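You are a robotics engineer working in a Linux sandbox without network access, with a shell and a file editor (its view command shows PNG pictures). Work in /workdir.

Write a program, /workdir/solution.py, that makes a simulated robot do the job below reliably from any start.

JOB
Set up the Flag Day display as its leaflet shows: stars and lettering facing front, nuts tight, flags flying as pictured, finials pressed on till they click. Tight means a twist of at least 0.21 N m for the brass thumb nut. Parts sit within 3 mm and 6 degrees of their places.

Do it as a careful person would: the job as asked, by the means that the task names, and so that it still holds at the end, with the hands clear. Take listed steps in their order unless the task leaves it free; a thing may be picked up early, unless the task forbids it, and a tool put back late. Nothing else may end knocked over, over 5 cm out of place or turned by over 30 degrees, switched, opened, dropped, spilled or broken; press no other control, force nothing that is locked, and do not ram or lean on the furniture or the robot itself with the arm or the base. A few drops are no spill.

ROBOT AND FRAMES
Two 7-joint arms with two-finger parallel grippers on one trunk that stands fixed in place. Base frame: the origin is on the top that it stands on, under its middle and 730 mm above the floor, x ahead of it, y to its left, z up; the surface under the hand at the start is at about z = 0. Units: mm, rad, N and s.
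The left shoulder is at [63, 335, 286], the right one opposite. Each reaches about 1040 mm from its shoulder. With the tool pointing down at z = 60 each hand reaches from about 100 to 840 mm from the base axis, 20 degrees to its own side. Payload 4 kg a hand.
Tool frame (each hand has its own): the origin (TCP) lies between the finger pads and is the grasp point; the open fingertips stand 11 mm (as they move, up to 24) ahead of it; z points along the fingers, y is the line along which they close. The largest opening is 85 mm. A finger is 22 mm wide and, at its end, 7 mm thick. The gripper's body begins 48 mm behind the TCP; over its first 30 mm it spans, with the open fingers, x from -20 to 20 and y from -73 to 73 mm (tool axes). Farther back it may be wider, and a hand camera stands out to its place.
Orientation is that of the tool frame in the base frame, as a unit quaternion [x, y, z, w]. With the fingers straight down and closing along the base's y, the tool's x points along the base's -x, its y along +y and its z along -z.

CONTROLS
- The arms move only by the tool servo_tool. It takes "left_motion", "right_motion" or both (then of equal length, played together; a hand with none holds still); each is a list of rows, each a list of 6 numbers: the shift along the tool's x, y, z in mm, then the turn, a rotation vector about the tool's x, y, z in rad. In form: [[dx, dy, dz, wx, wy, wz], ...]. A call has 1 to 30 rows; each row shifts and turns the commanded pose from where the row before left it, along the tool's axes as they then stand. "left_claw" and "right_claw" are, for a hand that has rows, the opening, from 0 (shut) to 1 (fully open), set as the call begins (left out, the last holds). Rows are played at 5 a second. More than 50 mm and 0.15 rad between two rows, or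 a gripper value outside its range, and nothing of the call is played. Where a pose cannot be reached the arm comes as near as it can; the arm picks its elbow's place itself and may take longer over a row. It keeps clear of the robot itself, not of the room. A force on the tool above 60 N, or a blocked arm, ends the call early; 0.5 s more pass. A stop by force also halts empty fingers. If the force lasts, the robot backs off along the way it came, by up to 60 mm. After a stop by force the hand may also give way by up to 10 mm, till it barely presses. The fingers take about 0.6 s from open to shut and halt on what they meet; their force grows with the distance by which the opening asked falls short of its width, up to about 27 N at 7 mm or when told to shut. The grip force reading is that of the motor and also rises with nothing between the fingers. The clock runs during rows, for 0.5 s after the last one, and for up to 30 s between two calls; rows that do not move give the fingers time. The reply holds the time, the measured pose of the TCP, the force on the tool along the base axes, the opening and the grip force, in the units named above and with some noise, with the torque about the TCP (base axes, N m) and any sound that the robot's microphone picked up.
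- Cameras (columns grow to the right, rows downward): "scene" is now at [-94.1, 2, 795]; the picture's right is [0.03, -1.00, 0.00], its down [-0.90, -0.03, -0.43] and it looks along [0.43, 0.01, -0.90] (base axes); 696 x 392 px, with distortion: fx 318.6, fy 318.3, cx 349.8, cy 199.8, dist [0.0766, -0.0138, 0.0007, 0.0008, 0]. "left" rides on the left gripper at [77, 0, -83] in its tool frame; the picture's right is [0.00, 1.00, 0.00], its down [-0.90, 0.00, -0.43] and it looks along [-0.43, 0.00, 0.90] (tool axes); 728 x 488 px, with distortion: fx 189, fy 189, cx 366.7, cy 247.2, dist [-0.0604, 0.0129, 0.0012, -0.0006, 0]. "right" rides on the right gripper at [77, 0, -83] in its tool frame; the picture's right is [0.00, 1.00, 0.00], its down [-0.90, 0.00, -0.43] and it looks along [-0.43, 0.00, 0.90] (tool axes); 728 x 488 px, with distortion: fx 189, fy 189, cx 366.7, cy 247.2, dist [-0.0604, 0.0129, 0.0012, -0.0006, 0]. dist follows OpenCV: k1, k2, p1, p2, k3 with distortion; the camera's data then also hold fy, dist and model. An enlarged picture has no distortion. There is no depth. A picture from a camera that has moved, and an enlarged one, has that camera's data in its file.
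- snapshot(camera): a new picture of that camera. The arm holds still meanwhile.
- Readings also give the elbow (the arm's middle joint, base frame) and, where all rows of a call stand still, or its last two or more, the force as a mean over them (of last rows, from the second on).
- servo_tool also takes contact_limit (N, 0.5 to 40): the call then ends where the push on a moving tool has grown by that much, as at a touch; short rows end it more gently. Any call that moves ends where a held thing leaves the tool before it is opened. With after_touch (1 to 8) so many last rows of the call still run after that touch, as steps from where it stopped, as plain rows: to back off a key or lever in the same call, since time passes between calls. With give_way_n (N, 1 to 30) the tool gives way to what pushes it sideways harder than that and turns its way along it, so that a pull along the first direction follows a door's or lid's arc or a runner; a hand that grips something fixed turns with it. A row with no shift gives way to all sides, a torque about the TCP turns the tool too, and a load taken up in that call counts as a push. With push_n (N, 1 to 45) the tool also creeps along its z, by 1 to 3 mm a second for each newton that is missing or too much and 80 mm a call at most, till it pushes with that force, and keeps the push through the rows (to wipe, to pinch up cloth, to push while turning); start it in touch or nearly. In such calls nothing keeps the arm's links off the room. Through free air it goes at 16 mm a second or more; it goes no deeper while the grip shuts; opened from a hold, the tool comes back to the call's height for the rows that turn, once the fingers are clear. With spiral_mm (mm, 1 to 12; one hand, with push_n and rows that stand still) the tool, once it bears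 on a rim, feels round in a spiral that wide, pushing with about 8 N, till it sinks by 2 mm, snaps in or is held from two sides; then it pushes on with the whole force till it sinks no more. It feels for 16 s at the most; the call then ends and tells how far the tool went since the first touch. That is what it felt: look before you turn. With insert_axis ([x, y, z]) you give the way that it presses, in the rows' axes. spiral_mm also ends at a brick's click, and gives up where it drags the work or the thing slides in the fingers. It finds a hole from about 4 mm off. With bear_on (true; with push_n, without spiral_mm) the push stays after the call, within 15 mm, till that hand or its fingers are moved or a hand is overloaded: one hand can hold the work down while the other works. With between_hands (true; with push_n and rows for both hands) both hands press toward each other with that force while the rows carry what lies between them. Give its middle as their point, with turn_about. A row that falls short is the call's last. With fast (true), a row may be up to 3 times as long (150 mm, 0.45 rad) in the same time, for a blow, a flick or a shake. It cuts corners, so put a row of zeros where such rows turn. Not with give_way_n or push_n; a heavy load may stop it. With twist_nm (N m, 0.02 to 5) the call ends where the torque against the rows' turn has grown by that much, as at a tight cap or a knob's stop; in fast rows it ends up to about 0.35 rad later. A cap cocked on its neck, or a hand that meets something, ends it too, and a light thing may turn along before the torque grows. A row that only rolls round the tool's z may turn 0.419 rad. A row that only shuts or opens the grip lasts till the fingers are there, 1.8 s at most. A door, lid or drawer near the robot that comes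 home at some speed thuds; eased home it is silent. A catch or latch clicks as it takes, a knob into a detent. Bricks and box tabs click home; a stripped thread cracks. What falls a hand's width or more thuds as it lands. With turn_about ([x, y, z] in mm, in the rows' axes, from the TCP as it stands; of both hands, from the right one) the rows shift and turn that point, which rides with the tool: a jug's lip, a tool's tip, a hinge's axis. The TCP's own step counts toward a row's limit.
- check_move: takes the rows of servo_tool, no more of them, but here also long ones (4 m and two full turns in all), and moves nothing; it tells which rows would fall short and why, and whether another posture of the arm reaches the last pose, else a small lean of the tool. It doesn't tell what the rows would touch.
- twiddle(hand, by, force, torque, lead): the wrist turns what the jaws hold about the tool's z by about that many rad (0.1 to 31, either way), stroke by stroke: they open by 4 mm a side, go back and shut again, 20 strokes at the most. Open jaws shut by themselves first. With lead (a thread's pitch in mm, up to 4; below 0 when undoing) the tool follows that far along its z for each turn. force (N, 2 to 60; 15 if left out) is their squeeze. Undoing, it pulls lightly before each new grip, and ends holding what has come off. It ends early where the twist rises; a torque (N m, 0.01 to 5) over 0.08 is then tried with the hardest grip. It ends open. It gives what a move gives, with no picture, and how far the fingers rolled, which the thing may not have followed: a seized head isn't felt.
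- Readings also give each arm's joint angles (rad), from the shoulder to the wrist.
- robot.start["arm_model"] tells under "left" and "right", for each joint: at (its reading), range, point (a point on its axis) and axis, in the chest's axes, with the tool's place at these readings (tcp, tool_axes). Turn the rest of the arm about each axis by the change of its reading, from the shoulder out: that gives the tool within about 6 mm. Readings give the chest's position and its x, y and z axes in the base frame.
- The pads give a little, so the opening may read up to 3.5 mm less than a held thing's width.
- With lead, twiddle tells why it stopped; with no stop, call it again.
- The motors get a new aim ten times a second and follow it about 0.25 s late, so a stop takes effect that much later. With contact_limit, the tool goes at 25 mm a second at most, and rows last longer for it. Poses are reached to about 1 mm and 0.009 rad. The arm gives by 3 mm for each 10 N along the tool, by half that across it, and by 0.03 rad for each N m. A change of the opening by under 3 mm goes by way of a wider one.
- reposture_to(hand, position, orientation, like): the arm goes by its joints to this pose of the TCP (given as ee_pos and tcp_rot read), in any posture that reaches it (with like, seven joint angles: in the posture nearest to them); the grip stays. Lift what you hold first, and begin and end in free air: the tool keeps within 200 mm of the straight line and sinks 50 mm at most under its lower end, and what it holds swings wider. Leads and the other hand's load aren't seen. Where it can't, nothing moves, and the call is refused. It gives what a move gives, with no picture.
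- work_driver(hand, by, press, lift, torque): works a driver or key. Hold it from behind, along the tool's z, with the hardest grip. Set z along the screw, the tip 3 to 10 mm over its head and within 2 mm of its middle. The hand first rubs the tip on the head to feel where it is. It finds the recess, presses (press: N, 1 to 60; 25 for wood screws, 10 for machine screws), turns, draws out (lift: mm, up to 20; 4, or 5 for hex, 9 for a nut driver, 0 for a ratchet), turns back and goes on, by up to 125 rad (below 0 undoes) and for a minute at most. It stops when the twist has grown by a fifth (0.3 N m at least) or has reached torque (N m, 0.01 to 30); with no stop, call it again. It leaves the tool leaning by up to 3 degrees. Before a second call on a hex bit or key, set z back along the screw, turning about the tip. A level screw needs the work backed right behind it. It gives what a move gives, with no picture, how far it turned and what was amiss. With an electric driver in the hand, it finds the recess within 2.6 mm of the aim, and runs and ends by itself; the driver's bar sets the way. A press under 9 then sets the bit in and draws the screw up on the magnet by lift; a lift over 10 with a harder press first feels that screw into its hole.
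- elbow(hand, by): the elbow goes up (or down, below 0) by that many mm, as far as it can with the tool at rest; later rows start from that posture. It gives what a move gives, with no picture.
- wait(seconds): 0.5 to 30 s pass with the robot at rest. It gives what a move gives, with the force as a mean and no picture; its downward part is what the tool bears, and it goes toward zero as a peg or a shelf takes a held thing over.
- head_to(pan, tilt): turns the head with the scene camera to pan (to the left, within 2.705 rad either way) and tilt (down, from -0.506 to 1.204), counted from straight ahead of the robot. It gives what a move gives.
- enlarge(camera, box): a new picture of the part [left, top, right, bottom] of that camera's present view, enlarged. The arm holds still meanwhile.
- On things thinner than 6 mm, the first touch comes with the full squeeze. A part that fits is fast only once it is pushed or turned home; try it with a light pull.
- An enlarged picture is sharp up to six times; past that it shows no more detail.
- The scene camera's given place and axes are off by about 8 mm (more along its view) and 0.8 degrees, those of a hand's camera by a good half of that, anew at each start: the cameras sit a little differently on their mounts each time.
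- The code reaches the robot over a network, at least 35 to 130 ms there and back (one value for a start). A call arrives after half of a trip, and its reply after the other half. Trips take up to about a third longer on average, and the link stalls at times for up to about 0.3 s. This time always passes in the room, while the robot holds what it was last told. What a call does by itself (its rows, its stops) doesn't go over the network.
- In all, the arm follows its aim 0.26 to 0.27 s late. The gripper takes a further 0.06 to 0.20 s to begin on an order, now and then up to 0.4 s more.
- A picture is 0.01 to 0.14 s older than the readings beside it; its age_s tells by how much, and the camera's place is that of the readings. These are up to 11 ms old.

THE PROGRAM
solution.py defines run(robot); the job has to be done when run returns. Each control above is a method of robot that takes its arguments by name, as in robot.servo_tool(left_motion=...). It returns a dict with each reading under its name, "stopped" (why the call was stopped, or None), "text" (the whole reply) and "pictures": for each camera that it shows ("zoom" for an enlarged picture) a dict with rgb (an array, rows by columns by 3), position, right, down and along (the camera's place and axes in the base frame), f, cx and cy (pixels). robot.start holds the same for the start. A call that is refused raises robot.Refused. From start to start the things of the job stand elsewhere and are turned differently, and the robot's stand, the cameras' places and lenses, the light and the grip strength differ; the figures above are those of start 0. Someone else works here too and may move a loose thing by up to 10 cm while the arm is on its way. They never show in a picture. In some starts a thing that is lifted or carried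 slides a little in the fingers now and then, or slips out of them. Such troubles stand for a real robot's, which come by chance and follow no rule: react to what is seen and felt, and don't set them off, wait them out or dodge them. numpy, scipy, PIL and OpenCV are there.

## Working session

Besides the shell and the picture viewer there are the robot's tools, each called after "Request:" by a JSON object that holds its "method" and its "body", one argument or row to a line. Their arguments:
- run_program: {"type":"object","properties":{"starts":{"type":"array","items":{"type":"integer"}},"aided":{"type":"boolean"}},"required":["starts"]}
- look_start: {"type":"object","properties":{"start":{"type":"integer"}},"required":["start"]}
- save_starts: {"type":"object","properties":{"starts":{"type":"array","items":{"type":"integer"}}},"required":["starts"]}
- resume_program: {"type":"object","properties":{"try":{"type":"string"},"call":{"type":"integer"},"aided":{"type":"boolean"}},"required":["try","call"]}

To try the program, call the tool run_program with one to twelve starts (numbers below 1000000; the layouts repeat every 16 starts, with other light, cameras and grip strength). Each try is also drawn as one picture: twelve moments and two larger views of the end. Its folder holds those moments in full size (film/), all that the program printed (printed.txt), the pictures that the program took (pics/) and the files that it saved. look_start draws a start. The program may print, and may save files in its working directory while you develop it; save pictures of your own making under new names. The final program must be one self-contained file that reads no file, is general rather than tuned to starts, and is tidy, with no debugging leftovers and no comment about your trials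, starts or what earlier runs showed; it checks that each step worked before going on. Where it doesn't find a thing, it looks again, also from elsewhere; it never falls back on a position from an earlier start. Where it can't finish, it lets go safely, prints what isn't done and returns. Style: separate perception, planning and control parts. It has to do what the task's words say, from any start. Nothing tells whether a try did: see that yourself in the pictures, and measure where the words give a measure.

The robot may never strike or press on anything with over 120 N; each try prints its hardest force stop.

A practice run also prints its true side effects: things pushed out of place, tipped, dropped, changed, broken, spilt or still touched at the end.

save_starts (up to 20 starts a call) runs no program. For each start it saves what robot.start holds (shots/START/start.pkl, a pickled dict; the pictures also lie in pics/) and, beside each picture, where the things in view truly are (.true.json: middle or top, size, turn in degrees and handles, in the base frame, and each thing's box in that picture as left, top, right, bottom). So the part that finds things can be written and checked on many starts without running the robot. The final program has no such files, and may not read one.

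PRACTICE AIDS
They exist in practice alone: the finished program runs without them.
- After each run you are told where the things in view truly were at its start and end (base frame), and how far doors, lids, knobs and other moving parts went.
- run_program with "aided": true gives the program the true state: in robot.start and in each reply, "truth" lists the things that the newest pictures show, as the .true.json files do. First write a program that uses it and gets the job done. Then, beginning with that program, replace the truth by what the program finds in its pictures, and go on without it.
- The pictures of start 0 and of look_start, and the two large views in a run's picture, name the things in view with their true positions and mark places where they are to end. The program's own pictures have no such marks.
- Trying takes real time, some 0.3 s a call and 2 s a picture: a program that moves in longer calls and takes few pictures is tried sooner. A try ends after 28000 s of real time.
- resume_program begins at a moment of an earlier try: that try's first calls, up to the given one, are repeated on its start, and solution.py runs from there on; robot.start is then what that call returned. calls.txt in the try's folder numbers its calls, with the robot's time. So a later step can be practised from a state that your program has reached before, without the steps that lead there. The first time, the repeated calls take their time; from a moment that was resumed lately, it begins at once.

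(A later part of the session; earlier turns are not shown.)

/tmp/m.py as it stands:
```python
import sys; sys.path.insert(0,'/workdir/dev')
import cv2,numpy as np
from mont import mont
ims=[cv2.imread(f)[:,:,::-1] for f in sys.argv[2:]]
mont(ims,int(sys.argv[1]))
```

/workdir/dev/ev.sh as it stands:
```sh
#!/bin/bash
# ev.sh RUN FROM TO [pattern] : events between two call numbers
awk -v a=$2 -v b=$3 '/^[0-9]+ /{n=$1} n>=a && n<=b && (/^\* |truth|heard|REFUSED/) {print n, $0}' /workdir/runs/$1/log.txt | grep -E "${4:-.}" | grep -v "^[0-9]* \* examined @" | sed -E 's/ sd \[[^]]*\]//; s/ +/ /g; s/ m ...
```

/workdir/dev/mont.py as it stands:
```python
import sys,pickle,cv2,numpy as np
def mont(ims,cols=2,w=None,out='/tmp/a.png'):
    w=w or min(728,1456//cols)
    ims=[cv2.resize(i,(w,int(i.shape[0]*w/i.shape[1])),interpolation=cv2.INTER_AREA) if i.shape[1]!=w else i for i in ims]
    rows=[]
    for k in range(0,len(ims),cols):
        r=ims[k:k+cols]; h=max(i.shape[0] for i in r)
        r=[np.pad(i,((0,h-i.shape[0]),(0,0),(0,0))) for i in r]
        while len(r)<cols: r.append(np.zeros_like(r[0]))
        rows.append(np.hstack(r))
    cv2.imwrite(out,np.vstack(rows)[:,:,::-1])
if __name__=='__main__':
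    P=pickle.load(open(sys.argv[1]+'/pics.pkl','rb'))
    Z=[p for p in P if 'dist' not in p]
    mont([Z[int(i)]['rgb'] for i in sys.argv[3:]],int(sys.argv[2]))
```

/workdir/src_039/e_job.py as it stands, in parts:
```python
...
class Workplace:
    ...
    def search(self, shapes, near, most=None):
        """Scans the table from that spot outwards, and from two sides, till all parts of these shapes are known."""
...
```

```bash
cd /workdir; W=150 dev/ev.sh 050_start143 335 570 | grep -v -E "enter|seen|stirred|down" | head -70; dev/ev.sh 050_start143 335 570 enter | awk '{print $1,$4,$5,$6,$7,$8}' | paste - - - | head -20
```

```text
339 * staff <-1.43 1.00 0.02 | 0.14 0.41 0.11> fit[sup 0.97/0.94 n 172 v [0.6 0.27 0. ]] @o045
339 * in hand <-1.43 1.00 0.02 | 0.14 0.41 0.11> fit[sup 0.97/0.94 n 172 v [0.6 0.27 0. ]] @o046
340 * base [0.09, 1.2, 0.02] fit[sup 0.98/0.92 n 258 v [0.05 1.24 0. ]] @o047
344 * home <0.91 -0.19 -0.07 | 0.07 -0.14 -0.03>
347 * flag fit[sup 0.97/0.96 n 103 v [-0.19 0.01 0. ]] <-0.15 0.06 0.00 | 0.19 -0.14 -1.50> 0.98 @o048
347 * plan right red flag left 1.16 <-14.6 -8.46 160.7 | 180.0 -44.0 30.0> <296.0 -56.2 54.2 | 0.00 44.0 -88.1>
351 * pick right red flag <273.4 -274.1 10.0 | 0.00 2.00 -69.5> fit[sup 1.00/1.00 n 39 v [-0.15 0.14 0. ]] @o049
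358 * staff <-0.00 0.00 -0.00 | 0.00 0.00 -0.00> fit[sup 0.00/0.00 n 0 v [0. 0. 0.]] @o050
359 * staff <0.00 -0.00 -0.00 | 0.00 0.00 -0.00> fit[sup 0.00/0.00 n 0 v [0. 0. 0.]] @o051
359 * in hand <-0.00 0.00 -0.00 | 0.00 0.00 -0.00> fit[sup 0.00/0.00 n 0 v [0. 0. 0.]] @o052
360 * base [-0.27, 0.99, -0.26] fit[sup 0.93/0.92 n 68 v [-0.36 1.01 0. ]] @o053
365 * staff <-0.00 0.00 0.00 | 0.00 0.00 0.00> fit[sup 0.00/0.00 n 0 v [0. 0. 0.]] @o054
366 * staff <0.00 0.00 0.00 | 0.00 0.00 0.00> fit[sup 0.00/0.00 n 0 v [0. 0. 0.]] @o055
366 * in hand <-0.00 0.00 0.00 | 0.00 0.00 0.00> fit[sup 0.00/0.00 n 0 v [0. 0. 0.]] @o056
367 * base [-0.22, 0.63, -0.21] fit[sup 0.93/0.89 n 69 v [-0.29 0.66 0. ]] @o057
378 * staff <0.00 -0.00 0.00 | 0.00 0.00 -0.00> fit[sup 0.00/0.00 n 0 v [0. 0. 0.]] @o058
379 * staff <0.00 0.00 0.00 | 0.00 0.00 -0.00> fit[sup 0.00/0.00 n 0 v [0. 0. 0.]] @o059
379 * in hand <0.00 -0.00 0.00 | 0.00 0.00 -0.00> fit[sup 0.00/0.00 n 0 v [0. 0. 0.]] @o060
380 * base [-0.08, 0.9, -0.08] fit[sup 0.95/0.89 n 69 v [-0.08 0.94 0. ]] @o061
395 * setback while seating: the right red flag does not go in
398 * staff <0.00 0.00 0.00 | 0.00 0.00 -0.00> fit[sup 0.00/0.00 n 0 v [0. 0. 0.]] @o062
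399 * staff <0.00 0.00 0.00 | -0.00 0.00 0.00> fit[sup 0.00/0.00 n 0 v [0. 0. 0.]] @o063
399 * in hand <0.00 0.00 0.00 | 0.00 0.00 -0.00> fit[sup 0.00/0.00 n 0 v [0. 0. 0.]] @o064
400 * base [-0.28, 0.87, -0.27] fit[sup 0.96/0.92 n 70 v [-0.38 0.89 0. ]] @o065
405 * staff <-0.00 0.00 0.00 | -0.00 0.00 -0.00> fit[sup 0.00/0.00 n 0 v [0. 0. 0.]] @o066
406 * staff <0.00 0.00 0.00 | 0.00 0.00 0.00> fit[sup 0.00/0.00 n 0 v [0. 0. 0.]] @o067
406 * in hand <-0.00 0.00 0.00 | -0.00 0.00 -0.00> fit[sup 0.00/0.00 n 0 v [0. 0. 0.]] @o068
407 * base [-0.25, 0.65, -0.24] fit[sup 0.92/0.89 n 69 v [-0.33 0.67 0. ]] @o069
418 * staff <0.00 -0.00 0.00 | 0.00 0.00 0.00> fit[sup 0.00/0.00 n 0 v [0. 0. 0.]] @o070
419 * staff <-0.00 0.00 0.00 | -0.00 0.00 0.00> fit[sup 0.00/0.00 n 0 v [0. 0. 0.]] @o071
419 * in hand <0.00 -0.00 0.00 | 0.00 0.00 0.00> fit[sup 0.00/0.00 n 0 v [0. 0. 0.]] @o072
420 * base [-0.41, 0.89, -0.39] fit[sup 0.95/0.89 n 69 v [-0.54 0.92 0. ]] @o073
435 * setback while seating: the right red flag does not go in
437 REFUSED reposture_to left from [1.32, 0.64, -0.04, 0.71, 0.39, 1.78, -0.11] to [0.69, -0.0, 0.0, 1.7, -0.28, 1.23, -2.2] at [298.2, 24.2, 376.6] i
445 * display <-0.45 0.92 -0.00 | 0.00 0.00 -0.20> fit[sup 0.96/0.94 n 224 v [-0.37 0.54 0. ]] @o074
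449 * staff <-0.00 0.00 -0.00 | -0.00 0.00 -0.00> fit[sup 0.00/0.00 n 0 v [0. 0. 0.]] @o075
450 * staff <0.00 0.00 -0.00 | -0.00 0.00 0.00> fit[sup 0.00/0.00 n 0 v [0. 0. 0.]] @o076
450 * in hand <-0.00 0.00 -0.00 | -0.00 0.00 -0.00> fit[sup 0.00/0.00 n 0 v [0. 0. 0.]] @o077
451 * base [-0.22, 0.71, -0.21] fit[sup 0.93/0.90 n 67 v [-0.29 0.72 0. ]] @o078
456 * home <-0.88 0.33 20.8 | 0.21 0.14 0.09>
459 * home <-0.32 0.55 20.7 | 0.19 -0.03 -0.10>
462 * home <-1.95 0.64 19.9 | 0.00 0.01 -0.26>
465 * home <-0.48 0.95 20.4 | 0.22 0.31 0.02>
468 * home <0.55 1.11 19.9 | 0.08 -0.06 -0.20>
471 * home <1.29 1.54 19.7 | 0.20 -0.28 -0.15>
474 * home <0.76 1.49 19.4 | 0.31 -0.25 -0.04>
477 * home <0.77 0.09 18.7 | 0.08 -0.06 0.02>
480 * home <1.65 0.91 18.4 | 0.41 -0.39 0.14>
483 * home <0.98 0.09 17.9 | 0.54 -0.44 0.11>
483 * setback while seating: the right red flag does not come home
486 * staff <-0.00 0.00 0.00 | -0.00 0.00 0.00> fit[sup 0.00/0.00 n 0 v [0. 0. 0.]] @o079
487 * staff <0.00 0.00 -0.00 | 0.00 0.00 -0.00> fit[sup 0.00/0.00 n 0 v [0. 0. 0.]] @o080
487 * in hand <-0.00 0.00 0.00 | -0.00 0.00 0.00> fit[sup 0.00/0.00 n 0 v [0. 0. 0.]] @o081
488 * base [-0.51, 1.08, -0.5] fit[sup 0.94/0.88 n 66 v [-0.71 1.08 0. ]] @o082
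492 * home <0.75 0.97 18.6 | 0.25 -0.19 0.11>
495 * home <1.02 0.04 18.6 | 0.20 -0.45 0.13>
498 * home <1.40 -0.58 18.5 | 0.32 -0.25 -0.06>
501 * home <1.13 -0.13 18.4 | 0.13 -0.21 -0.22>
504 * home <0.64 -0.49 18.1 | 0.21 -0.28 -0.17>
507 * home <1.08 0.13 17.8 | 0.25 -0.43 -0.17>
510 * home <1.94 0.56 17.7 | 0.57 -0.52 -0.25>
513 * home <1.97 0.40 17.5 | 0.29 -0.59 0.05>
516 * home <1.48 -0.36 17.4 | 0.36 -0.16 -0.00>
519 * home <0.75 -0.17 17.1 | 0.43 -0.22 -0.17>
519 * setback while seating: the right red flag does not come home
520 * SETBACK the right red flag cannot be seated
524 * staff <0.00 0.00 0.00 | 0.00 0.00 0.00> fit[sup 0.00/0.00 n 0 v [0. 0. 0.]] @o083
525 * staff <0.00 0.00 0.00 | -0.00 0.00 0.00> fit[sup 0.00/0.00 n 0 v [0. 0. 0.]] @o084
525 * in hand <0.00 0.00 0.00 | 0.00 0.00 0.00> fit[sup 0.00/0.00 n 0 v [0. 0. 0.]] @o085
530 * plan right red flag left 1.16 <-11.3 -6.56 162.9 | 180.0 -22.0 30.0> <296.0 -56.2 54.2 | 0.00 44.0 -88.1>
342 [0.0, 0.0] <0.43 -0.12 21.8	362 [0.0, 0.0] <0.91 0.50 30.3	363 [-0.65, -0.25] <-1.47 -0.04 29.9
369 [0.0, 0.0] <0.53 -0.02 30.3	370 [-0.66, 0.01] <-0.46 0.11 30.2	371 [-0.44, -0.83] <0.64 -1.05 30.3
372 [-0.45, 0.84] <0.31 0.38 30.5	373 [-1.12, -0.68] <-1.13 -0.49 30.2	374 [-0.83, 1.27] <-0.87 1.71 30.3
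375 [-0.56, -1.0] <0.00 -0.82 30.4	376 [0.01, 1.17] <0.68 1.07 30.4	382 [0.0, 0.0] <0.79 -0.70 30.2
383 [-0.59, 0.55] <-0.04 0.33 30.0	384 [-0.85, -0.09] <0.46 -0.75 30.0	385 [-1.26, 0.2] <0.22 1.05 30.1
386 [-1.42, -0.26] <-0.17 0.93 30.1	387 [-1.7, -0.48] <-1.24 0.65 29.9	388 [-1.43, -0.83] <-1.89 -0.24 30.0
389 [-1.27, -0.87] <-1.42 0.10 30.0	390 [-1.18, -0.95] <-1.87 -1.20 30.1	391 [-0.85, -0.89] <-0.51 -0.42 30.0
392 [0.56, 0.09] <0.96 1.00 30.0	393 [0.76, -0.36] <1.57 0.93 30.0	394 [-0.87, -1.83] <0.52 -1.53 30.0
395 [0.47, -0.42] <0.03 0.18 30.1	402 [0.0, 0.0] <-0.53 0.70 30.3	403 [0.47, -0.55] <-0.13 -0.86 30.2
409 [0.0, 0.0] <0.21 -0.26 30.1	410 [-0.5, 0.53] <0.89 2.02 30.0	411 [-0.93, -0.01] <-0.42 -0.46 30.1
412 [-0.53, 0.41] <-0.59 -0.40 29.7	413 [-0.41, 0.81] <-0.47 0.25 29.9	414 [0.27, 0.7] <1.13 0.77 29.7
415 [-0.41, 1.07] <-0.89 1.15 29.5	416 [0.7, -0.55] <-0.01 -0.40 29.4	422 [0.0, 0.0] <-0.03 -0.12 29.6
423 [0.21, 0.66] <0.03 0.85 29.2	424 [0.67, -0.42] <0.58 0.27 29.0	425 [-0.72, -0.39] <-0.69 -0.47 28.8
426 [0.65, -0.94] <0.07 -1.01 28.8	427 [-0.86, 0.5] <-0.90 0.97 28.7	428 [1.33, -0.55] <2.23 -0.20 27.7
429 [1.0, -0.78] <2.31 0.03 27.4	430 [0.85, -0.85] <1.59 0.06 27.0	431 [0.79, -1.11] <0.60 -1.84 26.7
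432 [-1.57, -0.22] <-0.97 0.29 27.0	433 [0.79, -1.04] <2.59 -1.40 25.5	434 [0.67, -1.0] <2.15 -0.74 25.4
435 [0.39, -0.8] <1.81 -0.81 25.0	453 [0.0, 0.0] <-0.97 0.83 28.6	454 [0.48, -0.42] <1.08 0.72 22.5
490 [0.0, 0.0] <0.32 -0.17 22.0	527 [0.0, 0.0] <-0.23 1.03 19.3	555 [0.0, 0.0] <1.26 0.33 20.2
```

```bash
cd /workdir/runs/050_start143; python3 /tmp/m.py 3 o049.jpg o050.jpg o051.jpg o053.jpg o075.jpg o083.jpg; W=150 ../../dev/ev.sh 050_start143 519 570 | grep -v -E "enter|stirred|down"; awk '$1>=351 && $1<=358' log.txt | grep -E "^[0-9]" | cut -c1-150
```

```text
519 * home <0.75 -0.17 17.1 | 0.43 -0.22 -0.17>
519 * setback while seating: the right red flag does not come home
520 * SETBACK the right red flag cannot be seated
524 * staff <0.00 0.00 0.00 | 0.00 0.00 0.00> fit[sup 0.00/0.00 n 0 v [0. 0. 0.]] @o083
525 * staff <0.00 0.00 0.00 | -0.00 0.00 0.00> fit[sup 0.00/0.00 n 0 v [0. 0. 0.]] @o084
525 * in hand <0.00 0.00 0.00 | 0.00 0.00 0.00> fit[sup 0.00/0.00 n 0 v [0. 0. 0.]] @o085
530 * plan right red flag left 1.16 <-11.3 -6.56 162.9 | 180.0 -22.0 30.0> <296.0 -56.2 54.2 | 0.00 44.0 -88.1>
533 * pick right red flag <272.5 -275.3 10.0 | -0.03 2.15 -69.6> fit[sup 0.26/0.00 n 7 v [-0.2 -0.33 0. ]] @o086
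533 * SETBACK the part for the right red flag is not where it was
540 * rack <432.0 -218.5 0.00 | 0.00 0.00 -69.5> [4]
540 * edge -478.2 -402.2
540 * plan left red flag left 0.72 <-0.00 -0.65 162.6 | 180.0 -11.0 90.0> <294.5 -9.03 54.2 | 0.00 44.0 91.8>
544 * pick left red flag <220.9 -293.7 10.0 | 0.00 2.00 -69.5> fit[sup 0.98/0.97 n 63 v [0.07 0.14 0. ]] @o087
552 * staff <1.12 2.34 -0.02 | 0.88 -0.30 -0.09> fit[sup 1.00/1.00 n 89 v [-0.09 0.34 0. ]] @o088
552 * in hand <1.12 2.34 -0.02 | 0.88 -0.30 -0.09> fit[sup 1.00/1.00 n 89 v [-0.09 0.34 0. ]] @o089
553 * base [0.24, -1.72, 0.23] fit[sup 0.98/0.83 n 156 v [-0.29 1.66 0. ]] @o090
557 * home <1.41 0.57 -0.15 | -0.04 -0.11 0.24>
562 * flag fit[sup 1.00/1.00 n 117 v [-0.52 -0.53 0. ]] <-0.35 -0.15 0.01 | 1.48 -0.56 -2.51> 0.98 @o091
566 * rack <432.0 -218.5 0.00 | 0.00 0.00 -69.5> []
566 * edge -476.2 -402.2
566 * STOPPED no part for the right red flag is to be found
351 enlar {'left' 'box': [302 250 423 331]}
352 servo {lim: 6.0} 13r[-37.81 1.15 39.93] l t869 p[263.0 -269.7 170.8] F[0.7 0.2 -0.1] w22.2 g0 
353 servo {claw: 0.0} 3r0 l t871 p[262.7 -271.0 170.9] F[-0.6 0.7 0.5] w7.9 g45 
354 servo  6r[27.79 0.0 -28.77] l t873 p[263.5 -270.1 210.3] F[0.5 0.0 -0.5] w7.9 g45 
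355 servo  5r[66.52 -3.44 -73.4] l t875 p[263.6 -269.2 310.2] F[0.3 0.1 -0.4] w7.9 g44 
356 repos  l t879 p[292.4 -192.8 404.8] F[0.4 -0.7 -0.3] w7.9 g45 dq0.05 
357 servo  8r[-12.71 65.99 177.71] l t882 p[290.7 -193.2 213.5] F[0.1 -0.9 0.4] w7.9 g44 
358 enlar {'left' 'box': [303 249 425 330]}
```

View /tmp/a.png

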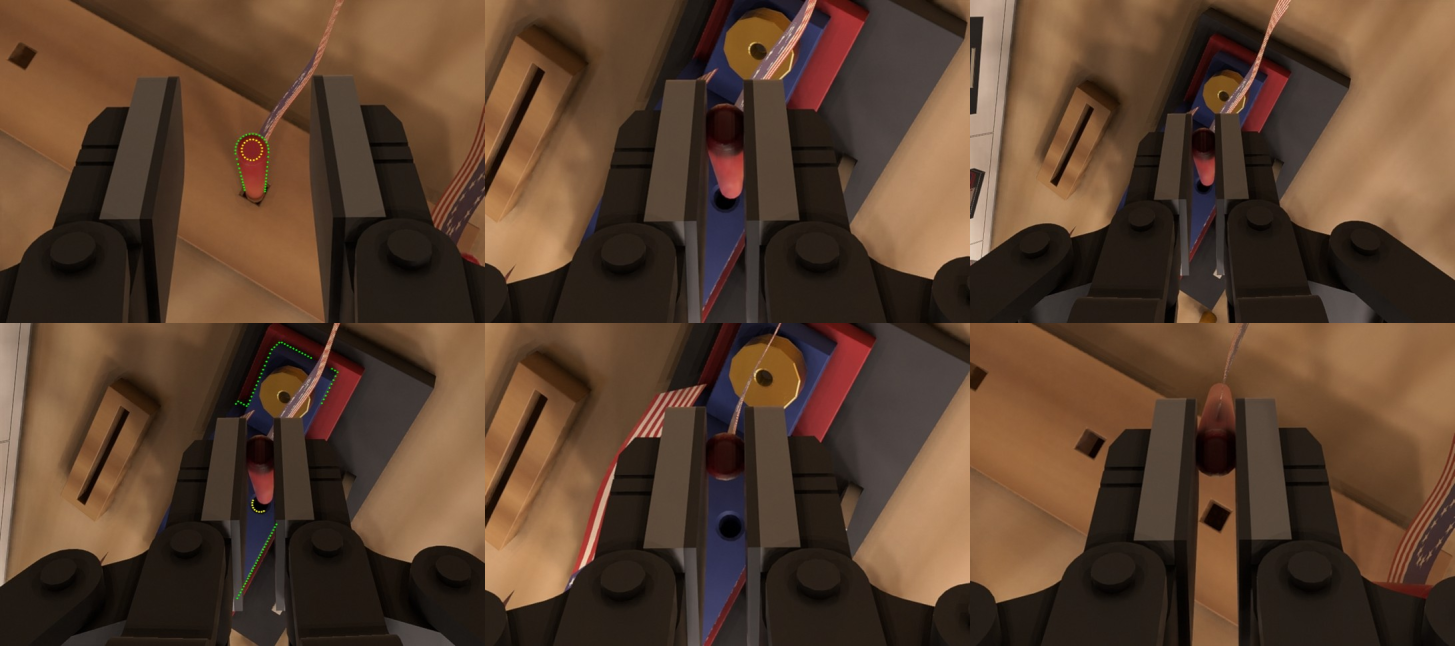

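```bash
cd /workdir; sed -n 1,505p src/c_planning.py
```

```text
# ======================================================================================
# Planning
# ======================================================================================

class Setback(Exception):
    """An attempt went wrong in a way that another attempt may mend."""


class Refusal(Setback):
    """The robot refused a call, and did not move."""


class DeadEnd(Exception):
    """The job cannot be finished."""


@dataclass(eq=False)
class Thing:
    shape: Shape
    pose: np.ndarray
    certainty: float = 0.0      # the score of the best picture of it
    outline: Shape = None       # what shows of it, if that is less than its shape
    face_known: bool = True     # whether it is known which side is its front

    def way_out(self):
        """The shift that frees it: along its own z if it stands in or on something, else off the table."""
        return 40 * self.pose[:3, 2] if upright(self.pose) and self.pose[2, 3] > 2 else 14 * Z

    def middle(self):
        return carry(self.pose, self.shape.middle)

    def overlaps(self, other):
        """Whether the two are one thing, seen twice."""
        return self is other or self.shape.colour == other.shape.colour and np.linalg.norm(self.middle() - other.middle()) < 13

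    def boxes(self):
        return [box.moved(self.pose) for box in self.shape.boxes]


def boxes_of(things):
    return [box for thing in things for box in thing.boxes()]


class Arm:
    """One arm's kinematics. Postures come in arrays, one row of seven joint angles each."""
    LOWEST = np.array([-2.8, -1.2, -2.8, 0.3, -2.6, 0.2, -2.9])
    HIGHEST = np.array([2.8, 2.0, 2.8, 2.47, 2.6, 1.98, 2.9])
    SWIVELS = (0.0, -0.6, 0.6, -1.2, 1.2)

    def __init__(self, side, model, chest):
        self.side, self.zero = side, np.array(model["at"])
        self.points = carry(chest, model["point"])
        self.axes = unit(np.array(model["axis"]) @ chest[:3, :3].T)
        self.tool = chest @ from_axes(model["tcp"], model["tool_axes"])
        self.spin = np.sign(self.axes[0, 2])
        # Out of the other arm's way: the left arm turns aside, the right one, which has the wall beside it, stands up.
        self.parked = np.array([0.7 * self.spin, -0.25, 0, 1.5, 0, 1.89, 0] if side == "left" else [0, -0.45, 0, 0.75, 0, 1.3, 0])

    def forward(self, postures):
        """The tool's poses, and the points and directions of the joints' axes."""
        motion = np.tile(np.eye(4), (len(postures), 1, 1))
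        points, axes = [], []
        for point, axis, angle in zip(self.points, self.axes, (postures - self.zero).T):
            points.append(motion[:, :3, :3] @ point + motion[:, :3, 3])
            axes.append(motion[:, :3, :3] @ axis)
            step = np.tile(np.eye(4), (len(postures), 1, 1))
            step[:, :3, :3] = Rotation.from_rotvec(angle[:, None] * axis).as_matrix()
            step[:, :3, 3] = point - step[:, :3, :3] @ point
            motion = motion @ step
        return motion @ self.tool, np.stack(points, axis=1), np.stack(axes, axis=1)

    def solve(self, tools, swivel):
        """Postures that reach the poses with the third joint at swivel, and their strain (infinite if out of reach)."""
        wrists = tools[:, :3, 3] - WRIST_BACK * tools[:, :3, 2] - self.points[1]
        postures = np.tile([0.0, 0.4, 0.0, 1.6, 0.0, 1.1, 0.0], (len(tools), 1))
        postures[:, 0], postures[:, 2] = self.spin * np.arctan2(wrists[:, 1], wrists[:, 0]), swivel
        free, open_ = [0, 1, 3, 4, 5], np.arange(len(tools))
        for _ in range(18):
            now, points, axes = self.forward(postures[open_])
            goal, pointing = tools[open_], now[:, None, :3, 2]
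            miss = np.c_[(goal[:, :3, 3] - now[:, :3, 3]) / 300, goal[:, :3, 2] - now[:, :3, 2]]
            slopes = np.concatenate([np.cross(axes, now[:, None, :3, 3] - points) / 300, np.cross(axes, pointing)], axis=2)[:, free]
            step = np.linalg.solve(slopes @ slopes.transpose(0, 2, 1) + 2e-3 * np.eye(5), slopes @ miss[:, :, None])[:, :, 0]
            postures[np.ix_(open_, free)] += step / np.maximum(1, np.abs(step).max(axis=1, keepdims=True) / 0.5)
            open_ = open_[np.abs(miss).max(axis=1) > 3e-3]
            if not len(open_):
                break
        now, _, axes = self.forward(postures)
        x_now, x_goal = now[:, :3, 0], tools[:, :3, 0]
        postures[:, 6] = np.arctan2((np.cross(x_now, x_goal) * axes[:, 6]).sum(axis=1), (x_now * x_goal).sum(axis=1))
        slack = np.minimum(postures - self.LOWEST, self.HIGHEST - postures)
        strain = 0.4 * (np.clip(1 - slack / 0.3, 0, 1) ** 2).sum(axis=1) + 0.15 * np.abs(swivel)
        strain[(slack < 0).any(axis=1)] = np.inf
        strain[open_] = np.inf
        return postures, strain

    def joints(self, postures):
        """Shoulder, elbow, wrist and flange."""
        tools, points, _ = self.forward(postures)
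        return points[:, 1], points[:, 3], points[:, 5], tools[:, :3, 3] - 175 * tools[:, :3, 2]

    def link_balls(self, postures):
        shoulder, elbow, wrist, flange = self.joints(postures)
        links = ((shoulder, elbow, 7), (elbow, wrist, 6), (wrist, flange, 3))
        centres = [start + share * (end - start) for start, end, count in links for share in np.arange(1, count + 1) / count]
        return np.stack(centres[2:], axis=1), np.array([50] * 4 + [62] + [46] * 5 + [54] + [42] * 3, float)

    def boxes(self, posture):
        shoulder, elbow, wrist, flange = (point[0] for point in self.joints(posture[None]))
        tool = self.forward(posture[None])[0][0]
        return [Box.along(shoulder * (1, 1, 0), shoulder, 55), Box.along(shoulder, elbow, 58), Box.along(elbow, wrist, 52),
                Box.along(wrist, flange, 48), Box.spanning((-58, 104), (-73, 73), (-190, 24)).moved(tool)]


def crowding(centres, radii, margins, boxes):
    """For each row of balls, how far they intrude on their margins around the boxes; infinite where they would touch."""
    cost, middles = np.zeros(len(centres)), centres.mean(axis=1)
    nearby = (np.linalg.norm(centres - middles[:, None], axis=2) + radii + margins).max(axis=1)
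    for box in boxes:
        rows = np.flatnonzero((box.gaps(middles) < nearby) & np.isfinite(cost))
        gaps = box.gaps(centres[rows]) - radii
        cost[rows] += np.where(gaps.min(axis=1) < 0.3, np.inf, np.maximum(1 - (gaps / margins).min(axis=1), 0) ** 2)
    return cost


def hand_crowding(tools, bulk, boxes, extra=0.0):
    """The crowding of balls that ride with the tool: those near the fingertips need the least margin."""
    margins = np.clip(4 + 0.1 * (20 - bulk[:, 2]), 4, 30) + extra
    return crowding(carry_each(tools, bulk[:, :3]), bulk[:, 3], margins, boxes)


def arm_crowding(arm, postures, boxes):
    centres, radii = arm.link_balls(postures)
    return crowding(centres, radii, np.full(len(radii), 45.0), boxes)


def rate(arm, strokes, bulk, boxes):
    """The cost of each stroke (a few tool poses that are passed in one posture), and the posture for its last pose."""
    count, length = strokes.shape[:2]
    cost = hand_crowding(strokes.reshape(-1, 4, 4), bulk, boxes).reshape(count, length).max(axis=1)
    best, chosen = np.full(count, np.inf), np.zeros((count, 7))
    for swivel in Arm.SWIVELS:
        rows = np.flatnonzero(np.isfinite(cost) & (best > 0.15 * abs(swivel) + 0.05))
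        if len(rows):
            postures, strain = arm.solve(strokes[rows].reshape(-1, 4, 4), swivel)
            valid = np.isfinite(strain)
            strain[valid] += arm_crowding(arm, postures[valid], boxes)
            strain, postures = strain.reshape(-1, length).max(axis=1), postures.reshape(-1, length, 7)
            strain[np.ptp(postures, axis=1).max(axis=1) > 1.5] = np.inf
            better = strain < best[rows]
            best[rows[better]], chosen[rows[better]] = strain[better], postures[better, -1]
    return cost + best, chosen


# ---- Grips ----

@dataclass(eq=False)
class Grip:
    tool: np.ndarray        # the tool's pose in the part's frame
    cost: float


def grip_at(height, aside, azimuth, tilt, width, cost=0.0):
    """A grip with the fingertips at that height of the part and that far aside, across the closing line.
    It is turned by azimuth about the part's z, and tilted about the closing line."""
    tool = turn(azimuth * DEG * Z) @ shift(aside, 0, height) @ TOOL_DOWN @ turn(tilt * DEG * Y) @ shift(z=-fingertip(width))
    return Grip(tool, cost + 0.25 * (tilt / 30) ** 2)


def corner_drop(tilt):
    """How far below the middle of a tilted fingertip its corner lies."""
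    return 9.0 * abs(np.sin(tilt * DEG))


def plinth_grips():
    return [grip_at(2 + corner_drop(tilt), x, azimuth, tilt, 58, (x / 80) ** 2)
            for x, azimuth, tilt in product((-75, -60, -40, -20, 0, 20, 40, 60, 75), (0, 180), (-30, -15, 0, 15, 30))]


def arch_grips():
    return [grip_at(z, x, azimuth, tilt, 54, (x / 50) ** 2 + (z - 22) / 60)
            for x, z, azimuth, tilt in product((-25, 0, 25), (22, 36), (0, 180), (-40, -25, -12, 0, 12, 25, 40))]


def nut_grips():
    return [grip_at(3, 0, 0, 0, 28)]


def plaque_grips():
    return [grip_at(z, x, azimuth, tilt, 6, (x / 60) ** 2 + (z - 22) / 40)
            for x, z, azimuth, tilt in product((-38, -30, 30, 38), (26, 30, 34), (0, 180), range(-40, 41, 10))]


def flag_grips(shape):
    """At the top of the staff: with the fingers on both sides of the banner, or turned above it.
    The banner never points at the camera, from which it would hide the staff's lower end."""
    top = STAFF_LENGTH[shape.colour]
    astride = [grip_at(top - depth, 0, 0, tilt, 8, 0.02 * (24 - depth)) for depth, tilt in product((24, 17, 11), range(-44, 45, 11))]
    azimuths = [angle for angle in range(0, 360, 30 if shape.colour == "red" else 90) if angle % 180]
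    above = [grip_at(top - 13 + corner_drop(tilt), aside, azimuth, tilt, 8, 0.15 + 0.02 * abs(aside) + 0.1 * bool(azimuth % 90))
             for aside, azimuth, tilt in product((-4, 0, 4), azimuths, range(-44, 45, 11)) if aside * np.tan(tilt * DEG) < 2]
    return astride + above


def finial_grips():
    """A tilt above zero would bring the camera over the finial, which then hides the staff from it."""
    return [grip_at(z + corner_drop(tilt), x, 0, tilt, 16, 0.03 * abs(x) + 0.03 * (z - 3))
            for x, z, tilt in product((-6, -3, 0, 3, 6), (3, 9), (-45, -30, -15, 0))]


def turning_grips(width, spots):
    """Grips from all around, for turning a part over. spots are poses in it, with y the closing line, that the pads should cover."""
    return [Grip(spot @ turn(tilt * DEG * Y) @ shift(aside, 0, depth - fingertip(width)), 0.3 * (5 - min(depth, 11 - abs(aside))) + 0.01 * abs(aside))
            for spot, tilt, depth, aside in product(spots, range(0, 360, 45), (1.5, 3, 5), range(-9, 10, 3))]


TURNING = {NUT: (28, [shift(z=8.6)]), FINIAL: (16, [shift(z=19)]),
           PLAQUE: (PLAQUE_HEIGHT, [shift(x, 0, PLAQUE_HEIGHT / 2) @ turn(sense * 90 * DEG * X) for x, sense in product((-20, 20), (-1, 1))])}


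def likes_of(shape, pose):
    """The poses in which a thing of that shape looks and works the same."""
    count = {FINIAL: 24, NUT: 12, PLINTH: 2}.get(shape, 1)
    angles = np.linspace(0, 2 * np.pi, count, endpoint=False)
    return np.array([pose @ turn(angle * Z) for angle in angles])


@dataclass(eq=False)
class Reach:
    """A way to get at a part: its pose (one of its likes) and the posture in which the hand hovers over it."""
    part: np.ndarray
    hover: np.ndarray
    posture: np.ndarray
    cost: float


def best_reaches(arm, grips, parts, way, sight, bulk, boxes):
    """For each grip the best of the part's poses. way(tool) is the shift from there to where the hand hovers, and
    sight holds points that its camera should then see."""
    tools = [part @ grip for grip in grips for part in parts]
    strokes = np.array([[frame(share * way(tool)) @ tool for share in (0.0, 0.3, 1.0)] for tool in tools])
    cost, postures = rate(arm, strokes, bulk, boxes)
    eyes = carry_each(strokes[:, -1], np.array([CAMERA_AT]))[:, 0]
    cost += 0.03 * np.abs(postures[:, 6]) + 0.6 * np.any([box.hides(point, eyes) for box, point in product(boxes, sight)], axis=0)
    rows = np.arange(len(grips)) * len(parts) + cost.reshape(len(grips), -1).argmin(axis=1)
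    return [Reach(parts[row % len(parts)], strokes[row, -1], postures[row], cost[row]) for row in rows]


def best_viewpoint(arm, target, span, bulk, boxes, azimuth=None, across=None, side=None, asides=(0.0,)):
    """A pose, with its posture and cost, from which the hand's camera sees the target from about that far.
    azimuth is the preferred turn of the hand; across is the normal of a plane that is not to be seen edge-on;
    side is the direction from which it is best seen at a slant;
    asides tells how far to the side of the picture the target may be, in spans."""
    options = list(product(np.arange(12) * 30 * DEG, (0, -20 * DEG, 20 * DEG, -40 * DEG, 40 * DEG), (1.0, 0.8), asides))
    tools = np.array([frame(target) @ turn(yaw * Z) @ TOOL_DOWN @ turn(tilt * Y) @ shift(-55, aside * share * span, 83 - share * span)
                      for yaw, tilt, share, aside in options])
    yaw, tilt, share, _ = np.transpose(options)
    eyes = carry_each(tools, np.array([CAMERA_AT]))[:, 0]
    rows = np.arange(len(tools)) if across is None else np.flatnonzero(np.abs(unit(eyes - target) @ across) > 0.55)
    cost, postures = rate(arm, tools[rows, None], bulk + (0, 0, 0, 12), boxes)
    cost += (tilt ** 2 + 1 - share)[rows] + (0.1 * np.abs(postures[:, 6]) if azimuth is None else 1 - np.cos(yaw[rows] - azimuth))
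    if across is not None:
        cost += 0.3 * (eyes[rows, 0] > target[0])
    if side is not None:
        cost += 4 * np.abs(unit(eyes[rows] - target) @ side - 0.6)
    best = cost.argmin()
    return tools[rows[best]], postures[best], cost[best]


# ---- Routes ----

def near_upper_arm(arm, postures, tools, bulk):
    """Infinite for the postures in which something that rides with the tool comes near the arm's own upper link."""
    shoulder, elbow = (point[:, None] for point in arm.joints(postures)[:2])
    centres, link = carry_each(tools, bulk[:, :3]) - shoulder, elbow - shoulder
    shares = np.clip((centres * link).sum(axis=2) / (link * link).sum(axis=2), 0, 1)
    gaps = np.linalg.norm(centres - shares[..., None] * link, axis=2) - bulk[:, 3]
    return np.where(gaps.min(axis=1) < 75, np.inf, 0.0)


def swing_costs(arm, starts, ends, bulk, boxes, samples=32):
    """The cost of going by the joints from each start posture to its end posture."""
    postures = np.linspace(starts, ends, samples, axis=1).reshape(-1, 7)
    tools = arm.forward(postures)[0]
    cost = 2 * hand_crowding(tools, bulk + (0, 0, 0, 5), boxes, extra=22.0) + arm_crowding(arm, postures, boxes)
    cost += near_upper_arm(arm, postures, tools, bulk)
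    cost, places = cost.reshape(-1, samples), tools[:, :3, 3].reshape(-1, samples, 3)
    lean = np.arccos(np.clip(-tools[:, 2, 2], -1, 1)).reshape(-1, samples)
    line = np.linspace(places[:, 0], places[:, -1], samples, axis=1)
    astray = (places[:, :, 2].min(axis=1) < line[:, :, 2].min(axis=1) - 40) | (np.linalg.norm(places - line, axis=2).max(axis=1) > 170)
    return np.where(astray, np.inf, cost.max(axis=1) + cost.mean(axis=1) + 0.5 * np.maximum(lean - 0.8, 0).max(axis=1))


def exits(arm, tool, posture, bulk, boxes):
    """Postures out in the open that straight moves from the tool's pose lead to, and the cost of each move."""
    slants = [unit(np.array([np.cos(a), np.sin(a), 0.5])) for a in np.arange(8) * 45 * DEG]
    ways, lengths = np.array([Z, -tool[:3, 2]] + slants), np.arange(0, 301, 10.0)
    tools = np.array([frame(length * way) @ tool for way in ways for length in lengths])
    postures, strain = arm.solve(tools, posture[2])
    cost = hand_crowding(tools, bulk, boxes) + arm_crowding(arm, postures, boxes)
    cost[~np.isfinite(strain) | (np.abs(postures - posture).max(axis=1) > 1.5)] = np.inf
    cost, postures = cost.reshape(len(ways), -1), postures.reshape(len(ways), -1, 7)
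    cost[:, 0], postures[:, 0] = 0.0, posture
    cost = np.maximum.accumulate(cost, axis=1) + lengths / 1000
    stops = [0, 3, 6, 10, 14, 19, 24, 30]
    others, toll = postures[1:, stops[1:]].reshape(-1, 7), cost[1:, stops[1:]].ravel() + 0.15
    best = np.argsort(toll + swing_costs(arm, others, others, bulk, boxes, samples=1))[:3]
    postures, cost = np.vstack([postures[0, stops], others[best]]), np.append(cost[0, stops], toll[best])
    return postures[np.isfinite(cost)], cost[np.isfinite(cost)]


def plan_route(arm, start, start_posture, goal, goal_posture, bulk, boxes):
    """Straight out, across by the joints (if that is better, by way of a further posture) and straight in.
    Returns the postures between these legs."""
    def table(starts, ends):
        pairs = np.array(list(product(starts, ends)))
        return swing_costs(arm, pairs[:, 0], pairs[:, 1], bulk, boxes).reshape(len(starts), len(ends))

    outs, out_cost = exits(arm, start, start_posture, bulk, boxes)
    ins, in_cost = exits(arm, goal, goal_posture, bulk, boxes)
    direct = out_cost[:, None] + table(outs, ins) + in_cost
    i, j = np.unravel_index(direct.argmin(), direct.shape)
    best, route = direct[i, j], [outs[i], ins[j]]
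    if best > 0.9:
        random = np.random.default_rng(0)
        vias = outs[-1] + random.uniform(size=(400, 1)) * (ins[-1] - outs[-1]) + (0, -0.2, 0, 0, 0, 0, 0)
        vias += random.normal(size=vias.shape) * (0.25, 0.25, 0, 0.3, 0.2, 0.2, 0.8)
        vias = np.clip(vias, Arm.LOWEST + 0.2, Arm.HIGHEST - 0.2)
        vias = vias[swing_costs(arm, vias, vias, bulk, boxes, samples=1) < 0.2][:30]
        if len(vias):
            first, second = out_cost[:, None] + table(outs, vias), in_cost[:, None] + table(ins, vias)
            total = first.min(axis=0) + second.min(axis=0) + 0.3
            k = total.argmin()
            if total[k] < best:
                best, route = total[k], [outs[first[:, k].argmin()], vias[k], ins[second[:, k].argmin()]]
    if not np.isfinite(best):
        raise Setback(f"no clear route for the {arm.side} arm")
    return np.array(route)


# ---- The steps of the leaflet ----

HOVER = 55.0        # how high over a loose part the hand stops to look
STRAIGHT = np.array([1.75, 2.75, 3.25, 4.0, 5.0]) * DEG      # how far a banner may be turned, from one last look to the next


@dataclass(eq=False)
class Step:
    name: str
    shape: Shape
    base: "Step"            # the step of the part that this one goes on
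    seat: np.ndarray        # where the part ends, in the frame of that part
    entry: float = 0.0      # how far it slides along its z to get there
    grips: list = None
    width: float = 0.0      # of the part between the fingers
    play: float = 12.0      # by how much more the fingers open around it
    thing: Thing = None     # the part, once it is in place
    retaken: bool = False   # whether the part has sat askew once and been taken out again

    def goal(self):
        return self.base.thing.pose @ self.seat if self.base else self.seat

    def way_out(self):
        """The direction from which the part comes to its seat."""
        return self.goal()[:3, 2] if self.entry > 1 else Z

    def towards(self, home):
        """The step that only stands the part in that pose."""
        return replace(self, base=None, seat=home, entry=np.linalg.norm(Thing(self.shape, home).way_out()) - 14)

    def twist(self):
        """By how much a flag is turned about its staff, out of the plane of the display."""
        local = inverse(self.base.thing.pose) @ self.thing.pose
        wanted = unit(np.cross(Y, local[:3, 2])) * np.sign(self.seat[0, 0])
        return np.arctan2(np.cross(wanted, local[:3, 0]) @ local[:3, 2], wanted @ local[:3, 0])


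def banner_set(colour, lean):
    """The inner banners are set a little towards the back, so that a finger fits between each and the next staff."""
    return 0.0 if colour == "red" else 2 * DEG * (-1 if lean < 0 else 1)


def leaflet_steps():
    """The foot's step, and the others in the leaflet's order; the steps of one list may be taken in any order."""
    ear_top = FOOT_TOP + PLINTH_HEIGHT + EAR_HEIGHT
    foot = Step("foot", FOOT, None, None)
    plinth = Step("plinth", PLINTH, foot, shift(0, STUD_Y, FOOT_TOP), STUD_TOP - FOOT_TOP, plinth_grips(), 58)
    arch = Step("arch", ARCH, foot, shift(0, STUD_Y, ear_top - EAR_HEIGHT), STUD_TOP - ear_top + EAR_HEIGHT, arch_grips(), 54)
    nuts = [Step(f"{side} nut", NUT, foot, shift(x, STUD_Y, ear_top), STUD_TOP - ear_top, nut_grips(), 28)
            for side, x in (("left", -STUD_X), ("right", STUD_X))]
    plaque = Step("plaque", PLAQUE, foot, shift(0, SLOT_Y, FOOT_TOP - SLOT_DEPTH), SLOT_DEPTH, plaque_grips(), 6)
    flags = [Step(f"{'' if lean == 0 else 'right ' if lean > 0 else 'left '}{colour} flag", FLAGS[colour], arch,
                  socket_mouth(lean, y) @ shift(z=-SOCKET_DEPTH) @ turn(banner_set(colour, lean) * Z), SOCKET_DEPTH,
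                  flag_grips(FLAGS[colour]), 8, 14) for colour, lean, y in SOCKETS]
    finials = [Step(f"finial of the {flag.name}", FINIAL, flag, finial_seat(flag.shape.colour), FINIAL_SOCKET, finial_grips(), 16)
               for flag in reversed(flags)]
    return foot, [[plinth], [arch], nuts, [plaque], flags[:1], flags[1:3], flags[3:], finials]


class Room:
    """What is known of the table: the foot, the loose and the mounted parts, and what else is in the way."""

    def __init__(self, columns, right_limit):
        self.foot, self.leaflets, self.loose, self.mounted = None, [], [], []
        self.columns = columns              # the boxes of the arms' feet
        self.stands = {}                    # the poses of the rack and of the plaque's holder
        self.right_limit = right_limit      # the arms keep to the left of this y, for the wall's sake

    def things(self):
        return ([self.foot] if self.foot else []) + self.leaflets + self.loose + self.mounted

    def boxes(self, without=None):
        far = (-2000, 2000)
        boxes = TRUNK + self.columns + self.stand_boxes() + [Box.spanning(far, far, (-500, -2)), Box.spanning(far, (-2000, self.right_limit), far)]
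        if self.foot is None:
            return boxes + [Box.spanning((120, 900), far, (0, 200)), Box.spanning((610, 900), far, (0, 270))]
        wall = min(leaflet.pose[0, 3] for leaflet in self.leaflets) + LEAFLET_TO_WALL
        boxes += [Box.spanning((wall, 2000), far, far), Box.spanning((60, 900), (self.foot.pose[1, 3] + 520, 2000), (0, 80))]
        return boxes + boxes_of(thing for thing in self.things() if not (without and without.overlaps(thing)))

    def screens(self):
        """The boxes of the tall things, which may hide a loose part."""
        return boxes_of(self.mounted + [thing for thing in self.loose if thing.shape in FLAGS.values()])

    def known(self, shape):
        """The loose things of that shape, the surest first."""
        return sorted((thing for thing in self.loose if thing.shape is shape), key=lambda thing: -thing.certainty)

    @staticmethod
    def missing(shape, things):
        """Whether the kit has more parts of that shape than these things hold."""
        return sum(thing.shape is shape for thing in things) < KIT[shape]

    def stand_boxes(self):
        return [box.moved(pose) for box, pose in self.stands.items()]

    def free_spots(self):
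        """A few spots on the table with room around them, that both hands can get at."""
        spots = np.array(list(product(range(200, 500, 50), range(-250, 251, 50), [0])), float)
        room = np.min([box.gaps(spots + 90 * Z) for box in self.boxes()] + [box.gaps(spots) for box in boxes_of(self.things())], axis=0)
        return spots[np.argsort(np.abs(spots[:, 1]) / 20 - room)[:4]]

    def detours(self, step, thing):
        """Steps that only set the thing, which is for that step, down elsewhere or turned."""
        shape = step.shape
        if shape in FLAGS.values():
            slots = [self.stands[RACK] @ rack_slot(number) for number, colour in enumerate(RACK_ORDER) if colour == shape.colour]
            taken = [thing.pose for thing in self.loose if upright(thing.pose)]
            return [step.towards(slot) for slot in slots if all(distance(slot, pose) > 20 for pose in taken)]
        if shape in TURNING:
            step = replace(step, width=TURNING[shape][0], grips=turning_grips(*TURNING[shape]))
        rests = {PLAQUE: PLAQUE.falls[:2], NUT: [LEVEL, NUT.falls[0]]}.get(shape, [LEVEL])
        rests += [rest for rest in shape.falls[shape is NUT:] if rest[2, :3] @ thing.pose[2, :3] > 0.9]
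        return [step.towards(on_table(x, y, yaw) @ rest) for (x, y, _), rest in product(self.free_spots(), rests)
                for yaw in np.arange(0, shape.period + 1e-3 if abs(rest[2, 2]) > 0.9 and shape in TURNING else 6, np.pi / 2)]

    def move_foot(self, pose):
        """Takes a new measure of the foot; what is mounted on it goes along."""
        motion = pose @ inverse(self.foot.pose)
        for thing in [self.foot] + self.mounted:
            thing.pose = motion @ thing.pose


@dataclass(eq=False)
class Plan:
    arm: Arm
    step: Step
    thing: Thing
    grip: Grip
    pick: Reach
    cost: float


def pick_reaches(arm, step, grips, thing, boxes):
    """Parts that stand in something are approached along their own z, the others along the fingers."""
    def way(tool):
        return HOVER * (unit(thing.way_out()) if np.linalg.norm(thing.way_out()) > 20 else -tool[:3, 2])

    top = carry(thing.pose, [step.shape.height * Z])
    return best_reaches(arm, grips, likes_of(step.shape, thing.pose), way, top, hand_balls(step.width + step.play), boxes)


def seat_reaches(arm, step, grips, boxes, likes=None, leeway=0.0):
    """The part hovers over the mouth of its seat, where the hand's camera should see its lower end.
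    leeway is how much nearer than usual the hand may come to things."""
    way = (step.entry + 20) * step.way_out()
    likes = likes_of(step.shape, step.goal()) if likes is None else likes
    lower_end = step.goal()[:3, 3] + way + np.outer(np.linspace(0, 0.3, 4), step.shape.height * unit(way))
    return best_reaches(arm, grips, likes, lambda tool: way, lower_end, hand_balls(step.width) - (0, 0, 0, leeway), boxes)


def plan_hover(arm, step, grip, boxes, tried=None):
    """How to hold the part over its seat; if that can be done, turned well away from the pose that was tried."""
    reach = seat_reaches(arm, step, [grip], boxes, leeway=2.0)[0]
    others = [] if tried is None else [like for like in likes_of(step.shape, step.goal()) if abs(like[:3, 0] @ tried[:3, 0]) < 0.7]
    if others and (other := seat_reaches(arm, step, [grip], boxes, others, 2.0)[0]).cost < reach.cost + 0.7:
        return other
    if not np.isfinite(reach.cost):
        raise Setback(f"the {step.name} cannot be seated as it is held")
    return reach


class HoleSearch:
```

```bash
cd /workdir; cat > dev/t71.py <<'EOF'
import glob,re,collections,numpy as np
S=collections.defaultdict(list)
for d in sorted(glob.glob('/workdir/runs/0[345]*_*')):
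    n=int(d.split('/')[-1][:3])
    if n not in (37,38,39,41,50): continue
    cur=None
    for l in open(d+'/log.txt'):
        if l.startswith('* plan '):
            m=re.match(r'\* plan (.*flag) (left|right) (\S+) <(\S+) (\S+) (\S+) \| (\S+) (\S+) (\S+)>',l)
            cur=None
            if m and 'finial' not in l:
                cur=dict(name=m[1],cost=float(m[3]),tilt=round(float(m[8])),az=round(float(m[9])),n=[],p=0,run=d[-12:]); S[cur['tilt'],].append(cur)
        elif cur and l.startswith('* in hand'): cur['n'].append(int(re.search(r' n (\d+)',l)[1]))
        elif cur and l.startswith('* enter'): cur['p']+=1
for k in sorted(S):
    v=S[k]; print(k,len(v),'n',np.percentile([c['n'][0] for c in v if c['n']],(0,50)),'pecks',collections.Counter(c['p'] for c in v))
for c in S[-44,]+S[-33,]: print(c['run'][-3:],c['name'][:8],c['cost'],c['tilt'],c['az'],c['n'][:1],c['p'],end=' | ')
EOF
python3 dev/t71.py
```

```text
(-44,) 4 n [0. 0.] pecks Counter({1: 2, 0: 1, 52: 1})
(-33,) 10 n [0. 0.] pecks Counter({1: 9, 11: 1})
(-22,) 20 n [30. 38.] pecks Counter({1: 18, 2: 1, 0: 1})
(-11,) 10 n [64. 88.] pecks Counter({1: 9, 70: 1})
(0,) 72 n [ 62. 151.] pecks Counter({1: 69, 3: 1, 2: 1, 0: 1})
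(11,) 34 n [150. 175.] pecks Counter({1: 34})
(22,) 13 n [149. 175.] pecks Counter({1: 13})
(33,) 2 n [165. 166.] pecks Counter({1: 2})
114 right re 1.38 -44 30 [0] 1 | 120 right re 1.3 -44 30 [] 0 | 130 right re 1.25 -44 30 [0] 1 | 143 right re 1.16 -44 30 [0] 52 | 113 right re 0.75 -33 60 [0] 1 | 120 right re 1.43 -33 30 [0] 1 | 121 right re 1.09 -33 30 [0] 1 | 126 right re 1.07 -33 30 [0] 1 | 129 right re 0.69 -33 60 [0] 11 | 133 right re 1.01 -33 60 [0] 1 | 136 right re 0.81 -33 30 [0] 1 | 140 right re 0.67 -33 60 [0] 1 | 142 right re 1.15 -33 30 [0] 1 | 145 right re 0.71 -33 60 [0] 1 | 
```

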